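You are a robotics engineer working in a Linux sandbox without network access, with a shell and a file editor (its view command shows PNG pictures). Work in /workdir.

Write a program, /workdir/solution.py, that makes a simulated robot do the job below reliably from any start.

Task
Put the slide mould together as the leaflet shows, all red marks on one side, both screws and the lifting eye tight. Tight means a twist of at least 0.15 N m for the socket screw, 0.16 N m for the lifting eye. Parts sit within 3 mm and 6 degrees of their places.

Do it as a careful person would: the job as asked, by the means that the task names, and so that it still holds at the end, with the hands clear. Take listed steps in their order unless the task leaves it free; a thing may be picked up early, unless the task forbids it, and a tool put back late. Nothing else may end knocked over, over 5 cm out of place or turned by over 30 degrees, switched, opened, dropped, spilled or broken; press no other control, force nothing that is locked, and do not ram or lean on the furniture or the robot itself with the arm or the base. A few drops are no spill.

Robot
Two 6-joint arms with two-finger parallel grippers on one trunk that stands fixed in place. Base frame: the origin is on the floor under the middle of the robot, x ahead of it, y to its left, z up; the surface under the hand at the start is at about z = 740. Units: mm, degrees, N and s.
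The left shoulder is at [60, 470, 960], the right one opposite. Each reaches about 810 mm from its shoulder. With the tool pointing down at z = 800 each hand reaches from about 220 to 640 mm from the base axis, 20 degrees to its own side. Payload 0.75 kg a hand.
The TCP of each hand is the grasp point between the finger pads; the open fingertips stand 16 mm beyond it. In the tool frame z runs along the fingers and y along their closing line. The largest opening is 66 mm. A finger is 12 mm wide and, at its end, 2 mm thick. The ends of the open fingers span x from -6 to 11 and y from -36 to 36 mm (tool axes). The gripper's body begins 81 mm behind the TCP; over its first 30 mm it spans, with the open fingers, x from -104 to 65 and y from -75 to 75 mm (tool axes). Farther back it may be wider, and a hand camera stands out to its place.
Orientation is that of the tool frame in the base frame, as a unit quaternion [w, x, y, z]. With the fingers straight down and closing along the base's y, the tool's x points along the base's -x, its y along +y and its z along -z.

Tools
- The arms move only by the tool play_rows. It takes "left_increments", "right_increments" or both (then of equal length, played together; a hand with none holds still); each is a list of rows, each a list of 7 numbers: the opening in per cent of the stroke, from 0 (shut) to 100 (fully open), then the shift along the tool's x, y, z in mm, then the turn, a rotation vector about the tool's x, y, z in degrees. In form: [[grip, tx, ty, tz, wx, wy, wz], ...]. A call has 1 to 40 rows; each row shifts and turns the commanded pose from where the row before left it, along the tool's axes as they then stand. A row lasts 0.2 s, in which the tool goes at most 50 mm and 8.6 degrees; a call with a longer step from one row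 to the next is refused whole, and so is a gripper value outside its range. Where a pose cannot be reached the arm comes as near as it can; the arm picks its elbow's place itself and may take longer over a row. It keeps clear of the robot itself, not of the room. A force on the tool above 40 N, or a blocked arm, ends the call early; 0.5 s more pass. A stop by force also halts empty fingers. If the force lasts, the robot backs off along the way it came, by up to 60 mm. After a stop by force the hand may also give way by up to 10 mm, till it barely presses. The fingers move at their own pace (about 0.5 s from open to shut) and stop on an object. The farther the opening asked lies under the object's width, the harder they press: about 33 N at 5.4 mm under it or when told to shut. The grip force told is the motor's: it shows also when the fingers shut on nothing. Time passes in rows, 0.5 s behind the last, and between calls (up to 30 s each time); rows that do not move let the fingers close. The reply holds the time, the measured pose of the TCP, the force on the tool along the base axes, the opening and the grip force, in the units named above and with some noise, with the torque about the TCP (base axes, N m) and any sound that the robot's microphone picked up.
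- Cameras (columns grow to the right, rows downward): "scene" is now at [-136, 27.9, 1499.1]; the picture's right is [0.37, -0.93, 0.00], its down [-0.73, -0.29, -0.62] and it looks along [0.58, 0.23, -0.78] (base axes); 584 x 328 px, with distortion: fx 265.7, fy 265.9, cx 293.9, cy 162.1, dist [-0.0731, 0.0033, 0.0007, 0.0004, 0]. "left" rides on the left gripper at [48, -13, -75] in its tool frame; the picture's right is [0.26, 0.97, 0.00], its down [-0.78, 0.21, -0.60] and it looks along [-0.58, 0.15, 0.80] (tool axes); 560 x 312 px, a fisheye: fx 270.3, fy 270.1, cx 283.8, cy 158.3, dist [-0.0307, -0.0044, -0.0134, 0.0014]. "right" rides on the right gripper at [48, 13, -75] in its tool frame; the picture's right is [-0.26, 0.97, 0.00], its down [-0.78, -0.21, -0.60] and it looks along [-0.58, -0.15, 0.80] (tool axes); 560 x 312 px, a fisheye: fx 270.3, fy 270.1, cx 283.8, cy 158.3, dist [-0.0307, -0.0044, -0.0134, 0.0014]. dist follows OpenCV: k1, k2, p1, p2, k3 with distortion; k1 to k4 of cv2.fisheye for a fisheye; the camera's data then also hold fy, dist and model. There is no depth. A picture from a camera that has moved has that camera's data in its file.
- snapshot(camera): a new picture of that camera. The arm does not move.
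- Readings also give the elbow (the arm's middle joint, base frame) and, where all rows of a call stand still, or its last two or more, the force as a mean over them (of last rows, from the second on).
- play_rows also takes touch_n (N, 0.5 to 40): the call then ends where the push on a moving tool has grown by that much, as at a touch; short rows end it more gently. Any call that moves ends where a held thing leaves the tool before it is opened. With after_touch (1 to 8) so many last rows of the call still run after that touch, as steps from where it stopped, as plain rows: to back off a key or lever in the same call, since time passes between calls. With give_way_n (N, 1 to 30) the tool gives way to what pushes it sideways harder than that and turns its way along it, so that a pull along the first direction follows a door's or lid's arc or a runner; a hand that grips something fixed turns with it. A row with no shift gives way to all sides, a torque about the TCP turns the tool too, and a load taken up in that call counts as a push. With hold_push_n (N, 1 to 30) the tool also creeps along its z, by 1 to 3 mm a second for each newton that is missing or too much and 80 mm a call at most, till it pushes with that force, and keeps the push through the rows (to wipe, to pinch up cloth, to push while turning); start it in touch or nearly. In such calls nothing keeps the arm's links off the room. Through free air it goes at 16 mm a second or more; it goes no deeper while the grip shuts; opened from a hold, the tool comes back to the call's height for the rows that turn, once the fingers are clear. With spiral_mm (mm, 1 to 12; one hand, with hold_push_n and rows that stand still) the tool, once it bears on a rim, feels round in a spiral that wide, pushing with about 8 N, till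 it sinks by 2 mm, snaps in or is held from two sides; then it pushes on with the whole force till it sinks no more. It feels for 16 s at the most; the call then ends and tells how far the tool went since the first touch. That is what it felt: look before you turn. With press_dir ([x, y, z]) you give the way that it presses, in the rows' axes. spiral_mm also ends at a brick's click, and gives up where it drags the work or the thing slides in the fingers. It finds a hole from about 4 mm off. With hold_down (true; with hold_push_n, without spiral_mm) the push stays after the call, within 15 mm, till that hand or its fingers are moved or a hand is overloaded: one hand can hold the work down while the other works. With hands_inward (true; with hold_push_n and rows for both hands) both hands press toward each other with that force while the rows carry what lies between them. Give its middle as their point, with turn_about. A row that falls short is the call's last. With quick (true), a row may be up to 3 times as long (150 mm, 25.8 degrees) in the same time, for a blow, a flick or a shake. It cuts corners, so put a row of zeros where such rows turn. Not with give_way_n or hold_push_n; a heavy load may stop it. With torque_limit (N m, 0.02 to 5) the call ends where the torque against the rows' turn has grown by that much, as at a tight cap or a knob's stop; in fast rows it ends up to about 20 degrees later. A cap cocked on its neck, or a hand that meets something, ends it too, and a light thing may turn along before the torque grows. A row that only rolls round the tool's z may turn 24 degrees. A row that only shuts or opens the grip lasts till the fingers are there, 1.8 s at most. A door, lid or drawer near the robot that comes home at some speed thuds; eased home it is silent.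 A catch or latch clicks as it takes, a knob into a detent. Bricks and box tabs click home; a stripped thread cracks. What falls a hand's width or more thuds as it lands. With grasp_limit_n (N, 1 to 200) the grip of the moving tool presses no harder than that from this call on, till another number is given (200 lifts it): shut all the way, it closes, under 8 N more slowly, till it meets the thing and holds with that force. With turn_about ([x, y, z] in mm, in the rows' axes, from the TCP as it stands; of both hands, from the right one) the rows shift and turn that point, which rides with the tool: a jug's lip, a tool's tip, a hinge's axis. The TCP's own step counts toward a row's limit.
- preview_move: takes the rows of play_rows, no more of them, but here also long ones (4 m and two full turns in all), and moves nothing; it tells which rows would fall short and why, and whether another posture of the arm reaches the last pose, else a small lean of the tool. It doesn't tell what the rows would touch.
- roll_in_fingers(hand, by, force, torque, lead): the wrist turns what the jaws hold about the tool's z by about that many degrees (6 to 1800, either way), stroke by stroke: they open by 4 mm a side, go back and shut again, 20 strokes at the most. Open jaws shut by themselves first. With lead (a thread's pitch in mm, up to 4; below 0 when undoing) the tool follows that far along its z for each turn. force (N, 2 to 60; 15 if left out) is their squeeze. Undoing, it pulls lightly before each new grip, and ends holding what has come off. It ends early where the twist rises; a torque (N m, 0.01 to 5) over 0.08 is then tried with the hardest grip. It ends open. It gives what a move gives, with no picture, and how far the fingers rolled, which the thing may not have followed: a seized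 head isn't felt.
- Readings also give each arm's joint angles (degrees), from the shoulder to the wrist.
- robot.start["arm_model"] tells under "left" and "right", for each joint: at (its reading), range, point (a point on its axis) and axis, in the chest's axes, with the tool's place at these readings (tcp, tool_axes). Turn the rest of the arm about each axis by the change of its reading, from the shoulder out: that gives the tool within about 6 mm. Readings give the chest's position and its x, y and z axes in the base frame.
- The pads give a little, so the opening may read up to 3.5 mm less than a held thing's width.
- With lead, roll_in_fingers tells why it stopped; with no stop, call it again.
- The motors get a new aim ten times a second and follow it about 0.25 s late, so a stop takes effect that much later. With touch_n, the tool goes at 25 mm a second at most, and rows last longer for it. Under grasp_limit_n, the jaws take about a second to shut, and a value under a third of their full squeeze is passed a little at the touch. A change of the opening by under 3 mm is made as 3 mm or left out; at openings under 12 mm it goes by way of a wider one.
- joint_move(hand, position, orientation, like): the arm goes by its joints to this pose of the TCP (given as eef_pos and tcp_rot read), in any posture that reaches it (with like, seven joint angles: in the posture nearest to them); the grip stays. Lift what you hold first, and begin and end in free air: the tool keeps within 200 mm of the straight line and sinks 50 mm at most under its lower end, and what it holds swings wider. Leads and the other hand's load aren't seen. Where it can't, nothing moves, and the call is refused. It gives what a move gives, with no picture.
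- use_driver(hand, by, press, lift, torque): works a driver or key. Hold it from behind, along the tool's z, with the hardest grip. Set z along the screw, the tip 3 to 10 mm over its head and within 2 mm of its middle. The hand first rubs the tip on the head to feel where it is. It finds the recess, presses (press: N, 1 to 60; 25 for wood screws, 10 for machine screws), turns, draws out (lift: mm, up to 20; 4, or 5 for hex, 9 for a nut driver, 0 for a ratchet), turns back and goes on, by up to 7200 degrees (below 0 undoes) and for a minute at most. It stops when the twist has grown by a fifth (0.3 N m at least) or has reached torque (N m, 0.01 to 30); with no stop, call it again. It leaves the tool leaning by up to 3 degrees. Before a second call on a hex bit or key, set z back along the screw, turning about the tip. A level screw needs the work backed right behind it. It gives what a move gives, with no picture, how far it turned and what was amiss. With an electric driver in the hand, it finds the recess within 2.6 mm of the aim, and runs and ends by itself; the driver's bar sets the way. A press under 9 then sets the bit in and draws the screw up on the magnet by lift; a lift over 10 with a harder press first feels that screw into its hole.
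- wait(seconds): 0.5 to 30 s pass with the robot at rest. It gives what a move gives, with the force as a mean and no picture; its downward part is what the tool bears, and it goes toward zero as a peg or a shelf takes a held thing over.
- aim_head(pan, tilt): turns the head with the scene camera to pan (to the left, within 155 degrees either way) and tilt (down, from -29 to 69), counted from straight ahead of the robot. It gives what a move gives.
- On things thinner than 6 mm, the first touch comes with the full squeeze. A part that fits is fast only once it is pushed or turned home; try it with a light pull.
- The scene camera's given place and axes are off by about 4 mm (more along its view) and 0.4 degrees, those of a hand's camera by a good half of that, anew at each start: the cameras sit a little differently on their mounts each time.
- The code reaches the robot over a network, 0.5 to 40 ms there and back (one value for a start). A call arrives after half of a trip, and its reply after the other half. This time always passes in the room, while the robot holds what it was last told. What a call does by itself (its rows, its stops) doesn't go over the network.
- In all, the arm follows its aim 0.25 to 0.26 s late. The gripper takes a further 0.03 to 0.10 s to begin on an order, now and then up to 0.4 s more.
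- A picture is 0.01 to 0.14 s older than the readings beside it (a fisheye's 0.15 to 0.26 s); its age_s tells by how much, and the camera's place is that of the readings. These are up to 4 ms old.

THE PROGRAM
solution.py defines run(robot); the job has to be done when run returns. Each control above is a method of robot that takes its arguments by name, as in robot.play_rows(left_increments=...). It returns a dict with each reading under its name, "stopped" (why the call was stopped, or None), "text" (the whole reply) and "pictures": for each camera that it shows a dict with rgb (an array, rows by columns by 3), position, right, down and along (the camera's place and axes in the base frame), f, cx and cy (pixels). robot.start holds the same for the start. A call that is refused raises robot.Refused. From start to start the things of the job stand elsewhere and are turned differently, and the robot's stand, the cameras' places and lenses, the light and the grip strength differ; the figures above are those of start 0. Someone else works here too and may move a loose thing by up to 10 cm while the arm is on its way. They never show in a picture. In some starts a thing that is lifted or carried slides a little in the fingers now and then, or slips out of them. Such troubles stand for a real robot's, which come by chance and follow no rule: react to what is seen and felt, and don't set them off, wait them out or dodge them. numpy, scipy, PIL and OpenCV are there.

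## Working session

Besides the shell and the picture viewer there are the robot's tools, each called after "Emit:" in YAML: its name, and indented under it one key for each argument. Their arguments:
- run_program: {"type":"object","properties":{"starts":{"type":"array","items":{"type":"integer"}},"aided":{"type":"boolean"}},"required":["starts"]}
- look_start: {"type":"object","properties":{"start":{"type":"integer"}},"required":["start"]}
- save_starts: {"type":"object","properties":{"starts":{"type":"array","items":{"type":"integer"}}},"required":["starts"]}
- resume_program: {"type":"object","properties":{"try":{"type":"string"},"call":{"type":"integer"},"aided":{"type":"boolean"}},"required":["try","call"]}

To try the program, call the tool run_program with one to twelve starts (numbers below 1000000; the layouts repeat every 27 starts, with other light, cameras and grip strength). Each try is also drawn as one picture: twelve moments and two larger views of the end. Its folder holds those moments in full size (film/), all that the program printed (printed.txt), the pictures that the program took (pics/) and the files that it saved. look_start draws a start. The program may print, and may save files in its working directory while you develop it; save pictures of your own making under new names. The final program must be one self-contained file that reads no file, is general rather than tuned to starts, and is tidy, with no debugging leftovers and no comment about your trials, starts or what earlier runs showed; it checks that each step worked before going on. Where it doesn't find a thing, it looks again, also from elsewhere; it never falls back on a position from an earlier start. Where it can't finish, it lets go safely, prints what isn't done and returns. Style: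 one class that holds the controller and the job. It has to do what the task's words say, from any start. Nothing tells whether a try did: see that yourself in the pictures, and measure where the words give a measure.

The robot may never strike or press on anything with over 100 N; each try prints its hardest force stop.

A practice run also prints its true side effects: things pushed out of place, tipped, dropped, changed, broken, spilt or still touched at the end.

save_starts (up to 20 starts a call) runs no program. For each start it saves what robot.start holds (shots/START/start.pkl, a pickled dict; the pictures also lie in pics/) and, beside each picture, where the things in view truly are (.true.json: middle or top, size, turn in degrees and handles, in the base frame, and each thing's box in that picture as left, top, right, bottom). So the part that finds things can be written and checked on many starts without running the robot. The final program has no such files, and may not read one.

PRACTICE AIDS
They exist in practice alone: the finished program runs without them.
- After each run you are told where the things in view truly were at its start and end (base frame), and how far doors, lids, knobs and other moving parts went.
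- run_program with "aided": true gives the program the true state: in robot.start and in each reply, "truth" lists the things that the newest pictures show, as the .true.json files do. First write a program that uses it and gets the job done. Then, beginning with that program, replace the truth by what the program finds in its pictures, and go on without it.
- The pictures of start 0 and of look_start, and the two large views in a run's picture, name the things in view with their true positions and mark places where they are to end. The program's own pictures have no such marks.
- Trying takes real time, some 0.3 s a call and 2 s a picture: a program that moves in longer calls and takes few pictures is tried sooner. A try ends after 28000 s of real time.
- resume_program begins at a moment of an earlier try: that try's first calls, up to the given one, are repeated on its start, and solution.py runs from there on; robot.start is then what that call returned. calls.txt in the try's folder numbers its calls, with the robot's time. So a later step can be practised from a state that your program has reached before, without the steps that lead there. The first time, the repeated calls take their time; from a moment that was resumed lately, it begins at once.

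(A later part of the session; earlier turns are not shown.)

Emit:
run_program:
  starts: [0,25,21,15,3,7,13,17]
  aided: true

```text
start 0: the program ran to its end; ended at 612 s after 373 calls; force stops 1, the hardest at 40 N; side effects: none; picture: runs/040_start0/film.png
truly, at the start (base frame, mm): mould base middle [425.0, 85.0, 756.0], turned 98.0 degrees; tread insert middle [279.0, -179.0, 744.0], turned -97.0 degrees; size plug middle [462.0, -298.0, 767.0], turned -89.0 degrees; date plug middle [463.0, -348.0, 767.0], turned -89.0 degrees; guide pin middle [560.0, -196.0, 775.0], turned -89.0 degrees; guide pin middle [561.0, -246.0, 775.0], turned -89.0 degrees; guide pin middle [562.0, -296.0, 775.0], turned -89.0 degrees; guide pin middle [563.0, -346.0, 775.0], turned -89.0 degrees; cavity plate middle [292.0, 364.0, 753.0], turned -100.0 degrees; last core middle [383.0, -151.0, 753.0], turned -86.0 degrees; top plate middle [479.0, 362.0, 755.0], turned -88.0 degrees; sprue bush middle [507.0, -89.0, 753.0], turned 46.0 degrees; washer middle [458.0, -198.0, 771.0], turned -89.0 degrees; washer middle [459.0, -248.0, 771.0], turned -89.0 degrees; socket screw middle [510.0, -197.0, 770.0], turned -89.0 degrees; socket screw middle [511.0, -247.0, 770.0], turned -89.0 degrees
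truly, at the end (base frame, mm): mould base middle [425.0, 85.0, 756.0], turned 98.0 degrees; tread insert middle [279.0, -179.0, 744.0], turned -97.0 degrees; size plug middle [462.0, -298.0, 767.0], turned -89.0 degrees; date plug middle [463.0, -348.0, 767.0], turned -89.0 degrees; guide pin middle [560.0, -196.0, 775.0], turned -89.0 degrees; guide pin middle [561.0, -246.0, 775.0], turned -89.0 degrees; guide pin middle [562.0, -296.0, 775.0], turned -89.0 degrees; guide pin middle [563.0, -346.0, 775.0], turned -89.0 degrees; cavity plate middle [292.0, 364.0, 753.0], turned -100.0 degrees; last core middle [383.0, -151.0, 753.0], turned -86.0 degrees; top plate middle [479.0, 362.0, 755.0], turned -88.0 degrees; sprue bush middle [507.0, -89.0, 753.0], turned 46.0 degrees; washer middle [371.0, 89.0, 766.0], turned -82.0 degrees; washer middle [459.0, -248.0, 771.0], turned -89.0 degrees; socket screw middle [510.0, -197.0, 770.0], turned -89.0 degrees; socket screw middle [511.0, -247.0, 770.0], turned -89.0 degrees
('n', 3.5, 15):.. ('n', 8, 15):S ('h', 6, 15): ('h', 12, 15):.S ('n', 8, 17):.C ('s', 12, 15):..
t=611 cpu=21 done=0

start 25: the program ran to its end; ended at 1021 s after 628 calls; force stops 2, the hardest at 40 N; side effects: none; picture: runs/040_start25/film.png
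truly, at the start (base frame, mm): mould base middle [462.0, 142.0, 756.0], turned 150.0 degrees; tread insert middle [267.0, -137.0, 744.0], turned -102.0 degrees; size plug middle [479.0, -225.0, 767.0], turned -84.0 degrees; date plug middle [484.0, -275.0, 767.0], turned -84.0 degrees; guide pin middle [568.0, -116.0, 775.0], turned -84.0 degrees; guide pin middle [573.0, -166.0, 775.0], turned -84.0 degrees; guide pin middle [578.0, -216.0, 775.0], turned -84.0 degrees; guide pin middle [583.0, -265.0, 775.0], turned -84.0 degrees; cavity plate middle [297.0, 437.0, 753.0], turned -95.0 degrees; last core middle [356.0, -169.0, 753.0], turned -89.0 degrees; top plate middle [460.0, 405.0, 755.0], turned 95.0 degrees; sprue bush middle [556.0, -329.0, 753.0], turned -55.0 degrees; washer middle [467.0, -126.0, 771.0], turned -84.0 degrees; washer middle [472.0, -176.0, 771.0], turned -84.0 degrees; socket screw middle [519.0, -121.0, 770.0], turned -84.0 degrees; socket screw middle [524.0, -171.0, 770.0], turned -84.0 degrees
truly, at the end (base frame, mm): mould base middle [462.0, 142.0, 756.0], turned 150.0 degrees; tread insert middle [267.0, -137.0, 744.0], turned -102.0 degrees; size plug middle [479.0, -225.0, 767.0], turned -84.0 degrees; date plug middle [484.0, -275.0, 767.0], turned -84.0 degrees; guide pin middle [568.0, -116.0, 775.0], turned -84.0 degrees; guide pin middle [573.0, -166.0, 775.0], turned -84.0 degrees; guide pin middle [578.0, -216.0, 775.0], turned -84.0 degrees; guide pin middle [583.0, -265.0, 775.0], turned -84.0 degrees; cavity plate middle [297.0, 437.0, 753.0], turned -95.0 degrees; last core middle [356.0, -169.0, 753.0], turned -89.0 degrees; top plate middle [460.0, 405.0, 755.0], turned 95.0 degrees; sprue bush middle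 [556.0, -329.0, 753.0], turned -55.0 degrees; washer middle [355.0, -1.0, 741.0], turned -91.0 degrees; washer middle [472.0, -176.0, 771.0], turned -84.0 degrees; socket screw middle [519.0, -121.0, 770.0], turned -84.0 degrees; socket screw middle [524.0, -171.0, 770.0], turned -84.0 degrees
('n', 3.5, 15):.... ('n', 8, 15):SC.. ('h', 6, 15):.... ('h', 12, 15):...C ('n', 8, 17):.CSC ('s', 12, 15):.C.S
t=1021 cpu=22 done=0

start 21: the program ran to its end; ended at 964 s after 592 calls; force stops 0; side effects: none; picture: runs/040_start21/film.png
truly, at the start (base frame, mm): mould base middle [411.0, 82.0, 756.0], turned -36.0 degrees; tread insert middle [233.0, -208.0, 744.0], turned -93.0 degrees; size plug middle [409.0, -303.0, 767.0], turned -98.0 degrees; date plug middle [403.0, -352.0, 767.0], turned -98.0 degrees; guide pin middle [522.0, -217.0, 775.0], turned -98.0 degrees; guide pin middle [515.0, -267.0, 775.0], turned -98.0 degrees; guide pin middle [509.0, -316.0, 775.0], turned -98.0 degrees; guide pin middle [502.0, -366.0, 775.0], turned -98.0 degrees; cavity plate middle [274.0, 394.0, 753.0], turned -82.0 degrees; last core middle [313.0, -223.0, 753.0], turned 87.0 degrees; top plate middle [449.0, 366.0, 755.0], turned -81.0 degrees; sprue bush middle [628.0, -343.0, 753.0], turned -94.0 degrees; washer middle [421.0, -204.0, 771.0], turned -98.0 degrees; washer middle [414.0, -253.0, 771.0], turned -98.0 degrees; socket screw middle [473.0, -211.0, 770.0], turned -98.0 degrees; socket screw middle [466.0, -260.0, 770.0], turned -98.0 degrees
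truly, at the end (base frame, mm): mould base middle [411.0, 82.0, 756.0], turned -36.0 degrees; tread insert middle [233.0, -208.0, 744.0], turned -93.0 degrees; size plug middle [409.0, -303.0, 767.0], turned -98.0 degrees; guide pin middle [522.0, -217.0, 775.0], turned -98.0 degrees; guide pin middle [515.0, -267.0, 775.0], turned -98.0 degrees; guide pin middle [509.0, -316.0, 775.0], turned -98.0 degrees; cavity plate middle [274.0, 394.0, 753.0], turned -82.0 degrees; last core middle [313.0, -223.0, 753.0], turned 87.0 degrees; top plate middle [449.0, 366.0, 755.0], turned -81.0 degrees; sprue bush middle [628.0, -343.0, 753.0], turned -94.0 degrees; washer middle [393.0, 111.0, 766.0], turned 93.0 degrees; washer middle [414.0, -253.0, 771.0], turned -98.0 degrees; socket screw middle [473.0, -211.0, 770.0], turned -98.0 degrees; socket screw middle [466.0, -260.0, 770.0], turned -98.0 degrees; lifting eye middle [576.0, -108.0, 748.0], turned -20.0 degrees; hex key middle [206.0, 3.0, 759.0], turned -97.0 degrees
('n', 3.5, 15):.S ('n', 8, 15):.. ('h', 6, 15):.... ('h', 12, 15):.... ('n', 8, 17):CCS. ('s', 12, 15):..S
t=964 cpu=26 done=0

start 15: the program ran to its end; ended at 1073 s after 661 calls; force stops 2, the hardest at 40 N; side effects: none; picture: runs/040_start15/film.png
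truly, at the start (base frame, mm): mould base middle [466.0, 221.0, 756.0], turned -145.0 degrees; tread insert middle [273.0, 7.0, 744.0], turned -72.0 degrees; size plug middle [470.0, -130.0, 767.0], turned -90.0 degrees; date plug middle [470.0, -180.0, 767.0], turned -90.0 degrees; guide pin middle [570.0, -30.0, 775.0], turned -90.0 degrees; guide pin middle [570.0, -80.0, 775.0], turned -90.0 degrees; guide pin middle [570.0, -130.0, 775.0], turned -90.0 degrees; guide pin middle [570.0, -180.0, 775.0], turned -90.0 degrees; cavity plate middle [326.0, 523.0, 753.0], turned -89.0 degrees; last core middle [380.0, -128.0, 753.0], turned -91.0 degrees; top plate middle [482.0, 506.0, 755.0], turned -99.0 degrees; sprue bush middle [442.0, -247.0, 753.0], turned 58.0 degrees; washer middle [468.0, -30.0, 771.0], turned -90.0 degrees; socket screw middle [520.0, -30.0, 770.0], turned -90.0 degrees; socket screw middle [520.0, -80.0, 770.0], turned -90.0 degrees; lifting eye middle [667.0, -103.0, 748.0], turned 84.0 degrees
truly, at the end (base frame, mm): mould base middle [466.0, 221.0, 756.0], turned -145.0 degrees; tread insert middle [273.0, 7.0, 744.0], turned -72.0 degrees; size plug middle [474.0, -133.0, 767.0], turned -85.0 degrees; date plug middle [477.0, -182.0, 767.0], turned -85.0 degrees; guide pin middle [570.0, -74.0, 775.0], turned -83.0 degrees; guide pin middle [574.0, -124.0, 775.0], turned -88.0 degrees; guide pin middle [579.0, -174.0, 775.0], turned -88.0 degrees; cavity plate middle [326.0, 523.0, 753.0], turned -89.0 degrees; last core middle [380.0, -128.0, 753.0], turned -91.0 degrees; top plate middle [482.0, 506.0, 755.0], turned -99.0 degrees; sprue bush middle [442.0, -247.0, 753.0], turned 58.0 degrees; washer middle [361.0, 7.0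, 741.0], turned 129.0 degrees; washer middle [468.0, -84.0, 771.0], turned -85.0 degrees; socket screw middle [515.0, -29.0, 770.0], turned -85.0 degrees; socket screw middle [520.0, -79.0, 770.0], turned -85.0 degrees; lifting eye middle [667.0, -103.0, 748.0], turned 84.0 degrees
('n', 3.5, 15):.... ('n', 8, 15):.... ('h', 6, 15):.... ('h', 12, 15):.... ('n', 8, 17):.C.. ('s', 12, 15):....
t=1073 cpu=20 done=0

start 3: the program ran to its end; ended at 792 s after 483 calls; force stops 1, the hardest at 40 N; side effects: mould washer0 is still touched; picture: runs/040_start3/film.png
truly, at the start (base frame, mm): mould base middle [475.0, 147.0, 756.0], turned 3.0 degrees; tread insert middle [259.0, -51.0, 744.0], turned -94.0 degrees; size plug middle [483.0, -168.0, 767.0], turned -83.0 degrees; date plug middle [488.0, -218.0, 767.0], turned -83.0 degrees; guide pin middle [570.0, -57.0, 775.0], turned -83.0 degrees; guide pin middle [576.0, -107.0, 775.0], turned -83.0 degrees; guide pin middle [582.0, -157.0, 775.0], turned -83.0 degrees; guide pin middle [588.0, -206.0, 775.0], turned -83.0 degrees; cavity plate middle [312.0, 491.0, 753.0], turned -91.0 degrees; last core middle [380.0, -52.0, 753.0], turned -99.0 degrees; top plate middle [497.0, 374.0, 755.0], turned 104.0 degrees; sprue bush middle [547.0, 52.0, 753.0], turned -107.0 degrees; lifting eye middle [634.0, -155.0, 748.0], turned 153.0 degrees; hex key middle [267.0, 128.0, 759.0], turned -122.0 degrees; key rest middle [267.0, 128.0, 748.0], turned -122.0 degrees; parts rack middle [529.0, -138.0, 755.0], turned -83.0 degrees
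truly, at the end (base frame, mm): mould base middle [475.0, 147.0, 756.0], turned 3.0 degrees; tread insert middle [259.0, -51.0, 744.0], turned -94.0 degrees; guide pin middle [570.0, -57.0, 775.0], turned -83.0 degrees; guide pin middle [576.0, -107.0, 775.0], turned -83.0 degrees; guide pin middle [582.0, -157.0, 775.0], turned -83.0 degrees; guide pin middle [588.0, -206.0, 775.0], turned -83.0 degrees; cavity plate middle [312.0, 491.0, 753.0], turned -91.0 degrees; last core middle [380.0, -52.0, 753.0], turned -99.0 degrees; top plate middle [497.0, 374.0, 755.0], turned 104.0 degrees; sprue bush middle [547.0, 52.0, 753.0], turned -107.0 degrees; washer middle [244.0, -574.0, 1055.0], turned 122.0 degrees; washer middle [475.0, -119.0, 771.0], turned -83.0 degrees; socket screw middle [521.0, -63.0, 770.0], turned -83.0 degrees; lifting eye middle [634.0, -155.0, 748.0], turned 153.0 degrees; short divider middle [390.0, 700.0, 792.0], turned 0.0 degrees; short divider middle [390.0, 735.0, 792.0], turned 0.0 degrees
('n', 3.5, 15):.. ('n', 8, 15):.S ('h', 6, 15):.. ('h', 12, 15):.. ('n', 8, 17):SC.C ('s', 12, 15):..?
t=792 cpu=23 done=0

start 7: the program ran to its end; ended at 508 s after 267 calls; force stops 1, the hardest at 40 N; side effects: none; picture: runs/040_start7/film.png
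truly, at the start (base frame, mm): mould base middle [429.0, 144.0, 756.0], turned 4.0 degrees; tread insert middle [277.0, -233.0, 744.0], turned -49.0 degrees; size plug middle [498.0, -288.0, 767.0], turned -89.0 degrees; date plug middle [499.0, -338.0, 767.0], turned -89.0 degrees; guide pin middle [596.0, -186.0, 775.0], turned -89.0 degrees; guide pin middle [597.0, -236.0, 775.0], turned -89.0 degrees; guide pin middle [598.0, -286.0, 775.0], turned -89.0 degrees; guide pin middle [599.0, -336.0, 775.0], turned -89.0 degrees; cavity plate middle [279.0, 371.0, 753.0], turned -79.0 degrees; last core middle [408.0, -256.0, 753.0], turned 89.0 degrees; top plate middle [450.0, 371.0, 755.0], turned -92.0 degrees; sprue bush middle [396.0, -47.0, 753.0], turned -73.0 degrees; washer middle [494.0, -188.0, 771.0], turned -89.0 degrees; socket screw middle [546.0, -187.0, 770.0], turned -89.0 degrees; socket screw middle [547.0, -237.0, 770.0], turned -89.0 degrees; lifting eye middle [468.0, -74.0, 748.0], turned 31.0 degrees
truly, at the end (base frame, mm): mould base middle [429.0, 144.0, 756.0], turned 4.0 degrees; tread insert middle [277.0, -233.0, 744.0], turned -49.0 degrees; guide pin middle [596.0, -186.0, 775.0], turned -89.0 degrees; guide pin middle [597.0, -236.0, 775.0], turned -89.0 degrees; guide pin middle [598.0, -286.0, 775.0], turned -89.0 degrees; guide pin middle [599.0, -336.0, 775.0], turned -89.0 degrees; cavity plate middle [279.0, 371.0, 753.0], turned -79.0 degrees; last core middle [408.0, -256.0, 753.0], turned 89.0 degrees; top plate middle [450.0, 371.0, 755.0], turned -92.0 degrees; sprue bush middle [396.0, -47.0, 753.0], turned -73.0 degrees; washer middle [545.0, 58.0, 747.0], turned -60.0 degrees; socket screw middle [546.0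, -187.0, 770.0], turned -89.0 degrees; socket screw middle [547.0, -237.0, 770.0], turned -89.0 degrees; lifting eye middle [469.0, -75.0, 748.0], turned 33.0 degrees; short divider middle [340.0, 550.0, 792.0], turned 0.0 degrees; short divider middle [340.0, 585.0, 792.0], turned 0.0 degrees
('n', 3.5, 15): ('n', 8, 15): ('h', 6, 15):.C ('h', 12, 15):?C ('n', 8, 17):C? ('s', 12, 15):
t=508 cpu=21 done=0

start 13: the program ran to its end; ended at 826 s after 503 calls; force stops 5, the hardest at 40 N; side effects: mould washer0 on the floor; show leaflet is still touched; picture: runs/040_start13/film.png
truly, at the start (base frame, mm): mould base middle [396.0, 37.0, 756.0], turned -88.0 degrees; tread insert middle [270.0, -185.0, 744.0], turned -74.0 degrees; size plug middle [470.0, -230.0, 767.0], turned -90.0 degrees; date plug middle [470.0, -280.0, 767.0], turned -90.0 degrees; guide pin middle [570.0, -130.0, 775.0], turned -90.0 degrees; guide pin middle [570.0, -180.0, 775.0], turned -90.0 degrees; guide pin middle [570.0, -230.0, 775.0], turned -90.0 degrees; guide pin middle [570.0, -280.0, 775.0], turned -90.0 degrees; cavity plate middle [295.0, 438.0, 753.0], turned -83.0 degrees; last core middle [383.0, -214.0, 753.0], turned 88.0 degrees; top plate middle [494.0, 374.0, 755.0], turned 103.0 degrees; sprue bush middle [638.0, -189.0, 753.0], turned -177.0 degrees; washer middle [468.0, -130.0, 771.0], turned -90.0 degrees; washer middle [468.0, -180.0, 771.0], turned -90.0 degrees; socket screw middle [520.0, -130.0, 770.0], turned -90.0 degrees; socket screw middle [520.0, -180.0, 770.0], turned -90.0 degrees
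truly, at the end (base frame, mm): mould base middle [396.0, 37.0, 756.0], turned -88.0 degrees; tread insert middle [270.0, -185.0, 744.0], turned -74.0 degrees; size plug middle [470.0, -230.0, 767.0], turned -90.0 degrees; guide pin middle [570.0, -130.0, 775.0], turned -90.0 degrees; guide pin middle [570.0, -180.0, 775.0], turned -90.0 degrees; guide pin middle [570.0, -230.0, 775.0], turned -90.0 degrees; guide pin middle [570.0, -280.0, 775.0], turned -90.0 degrees; cavity plate middle [295.0, 438.0, 753.0], turned -83.0 degrees; last core middle [383.0, -214.0, 753.0], turned 88.0 degrees; top plate middle [494.0, 374.0, 755.0], turned 103.0 degrees; sprue bush middle [638.0, -189.0, 753.0], turned -177.0 degrees; washer middle [468.0, -180.0, 771.0], turned -90.0 degrees; socket screw middle [520.0, -130.0, 770.0], turned -90.0 degrees; lifting eye middle [641.0, -108.0, 748.0], turned 64.0 degrees; leaflet middle [724.0, 670.0, 873.0], turned -87.0 degrees; pink right-foot toddler slide middle [490.0, 750.0, 764.0], turned 86.0 degrees
('n', 3.5, 15):.. ('n', 8, 15):.S ('h', 6, 15):.. ('h', 12, 15):.. ('n', 8, 17):.C.C ('s', 12, 15):..?
t=826 cpu=22 done=0

start 17: the program ran to its end; ended at 555 s after 327 calls; force stops 1, the hardest at 40 N; side effects: none; picture: runs/040_start17/film.png
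truly, at the start (base frame, mm): mould base middle [460.0, 121.0, 756.0], turned -12.0 degrees; tread insert middle [266.0, -108.0, 744.0], turned -92.0 degrees; size plug middle [470.0, -130.0, 767.0], turned -90.0 degrees; date plug middle [470.0, -180.0, 767.0], turned -90.0 degrees; guide pin middle [570.0, -30.0, 775.0], turned -90.0 degrees; guide pin middle [570.0, -80.0, 775.0], turned -90.0 degrees; guide pin middle [570.0, -130.0, 775.0], turned -90.0 degrees; guide pin middle [570.0, -180.0, 775.0], turned -90.0 degrees; cavity plate middle [285.0, 543.0, 753.0], turned -98.0 degrees; last core middle [392.0, -102.0, 753.0], turned -94.0 degrees; top plate middle [502.0, 448.0, 755.0], turned 77.0 degrees; sprue bush middle [629.0, 26.0, 753.0], turned 153.0 degrees; washer middle [468.0, -30.0, 771.0], turned -90.0 degrees; washer middle [468.0, -80.0, 771.0], turned -90.0 degrees; socket screw middle [520.0, -30.0, 770.0], turned -90.0 degrees; socket screw middle [520.0, -80.0, 770.0], turned -90.0 degrees
truly, at the end (base frame, mm): mould base middle [460.0, 121.0, 756.0], turned -12.0 degrees; tread insert middle [266.0, -108.0, 744.0], turned -92.0 degrees; size plug middle [470.0, -130.0, 767.0], turned -90.0 degrees; date plug middle [470.0, -180.0, 767.0], turned -90.0 degrees; guide pin middle [570.0, -30.0, 775.0], turned -90.0 degrees; guide pin middle [570.0, -80.0, 775.0], turned -90.0 degrees; guide pin middle [570.0, -130.0, 775.0], turned -90.0 degrees; guide pin middle [570.0, -180.0, 775.0], turned -90.0 degrees; cavity plate middle [285.0, 543.0, 753.0], turned -98.0 degrees; last core middle [392.0, -102.0, 753.0], turned -94.0 degrees; top plate middle [502.0, 448.0, 755.0], turned 77.0 degrees; sprue bush middle [629.0, 26.0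, 753.0], turned 153.0 degrees; washer middle [468.0, -80.0, 771.0], turned -90.0 degrees; socket screw middle [520.0, -30.0, 770.0], turned -90.0 degrees; socket screw middle [520.0, -80.0, 770.0], turned -90.0 degrees; lifting eye middle [581.0, -251.0, 748.0], turned -107.0 degrees
('n', 3.5, 15):.. ('n', 8, 15):S ('h', 6, 15): ('h', 12, 15):.. ('n', 8, 17):CC ('s', 12, 15):..
t=555 cpu=18 done=0
```

```bash
cd /workdir; ls; wc -l src/*.py
```

```text
dev
old
pics
runs
shots
solution.py
src
start0
v
   199 src/a_geom.py
   165 src/b_shapes.py
   257 src/c_vision.py
   213 src/d_arm.py
   518 src/e_plan.py
  1120 src/f_job.py
  2472 total
```

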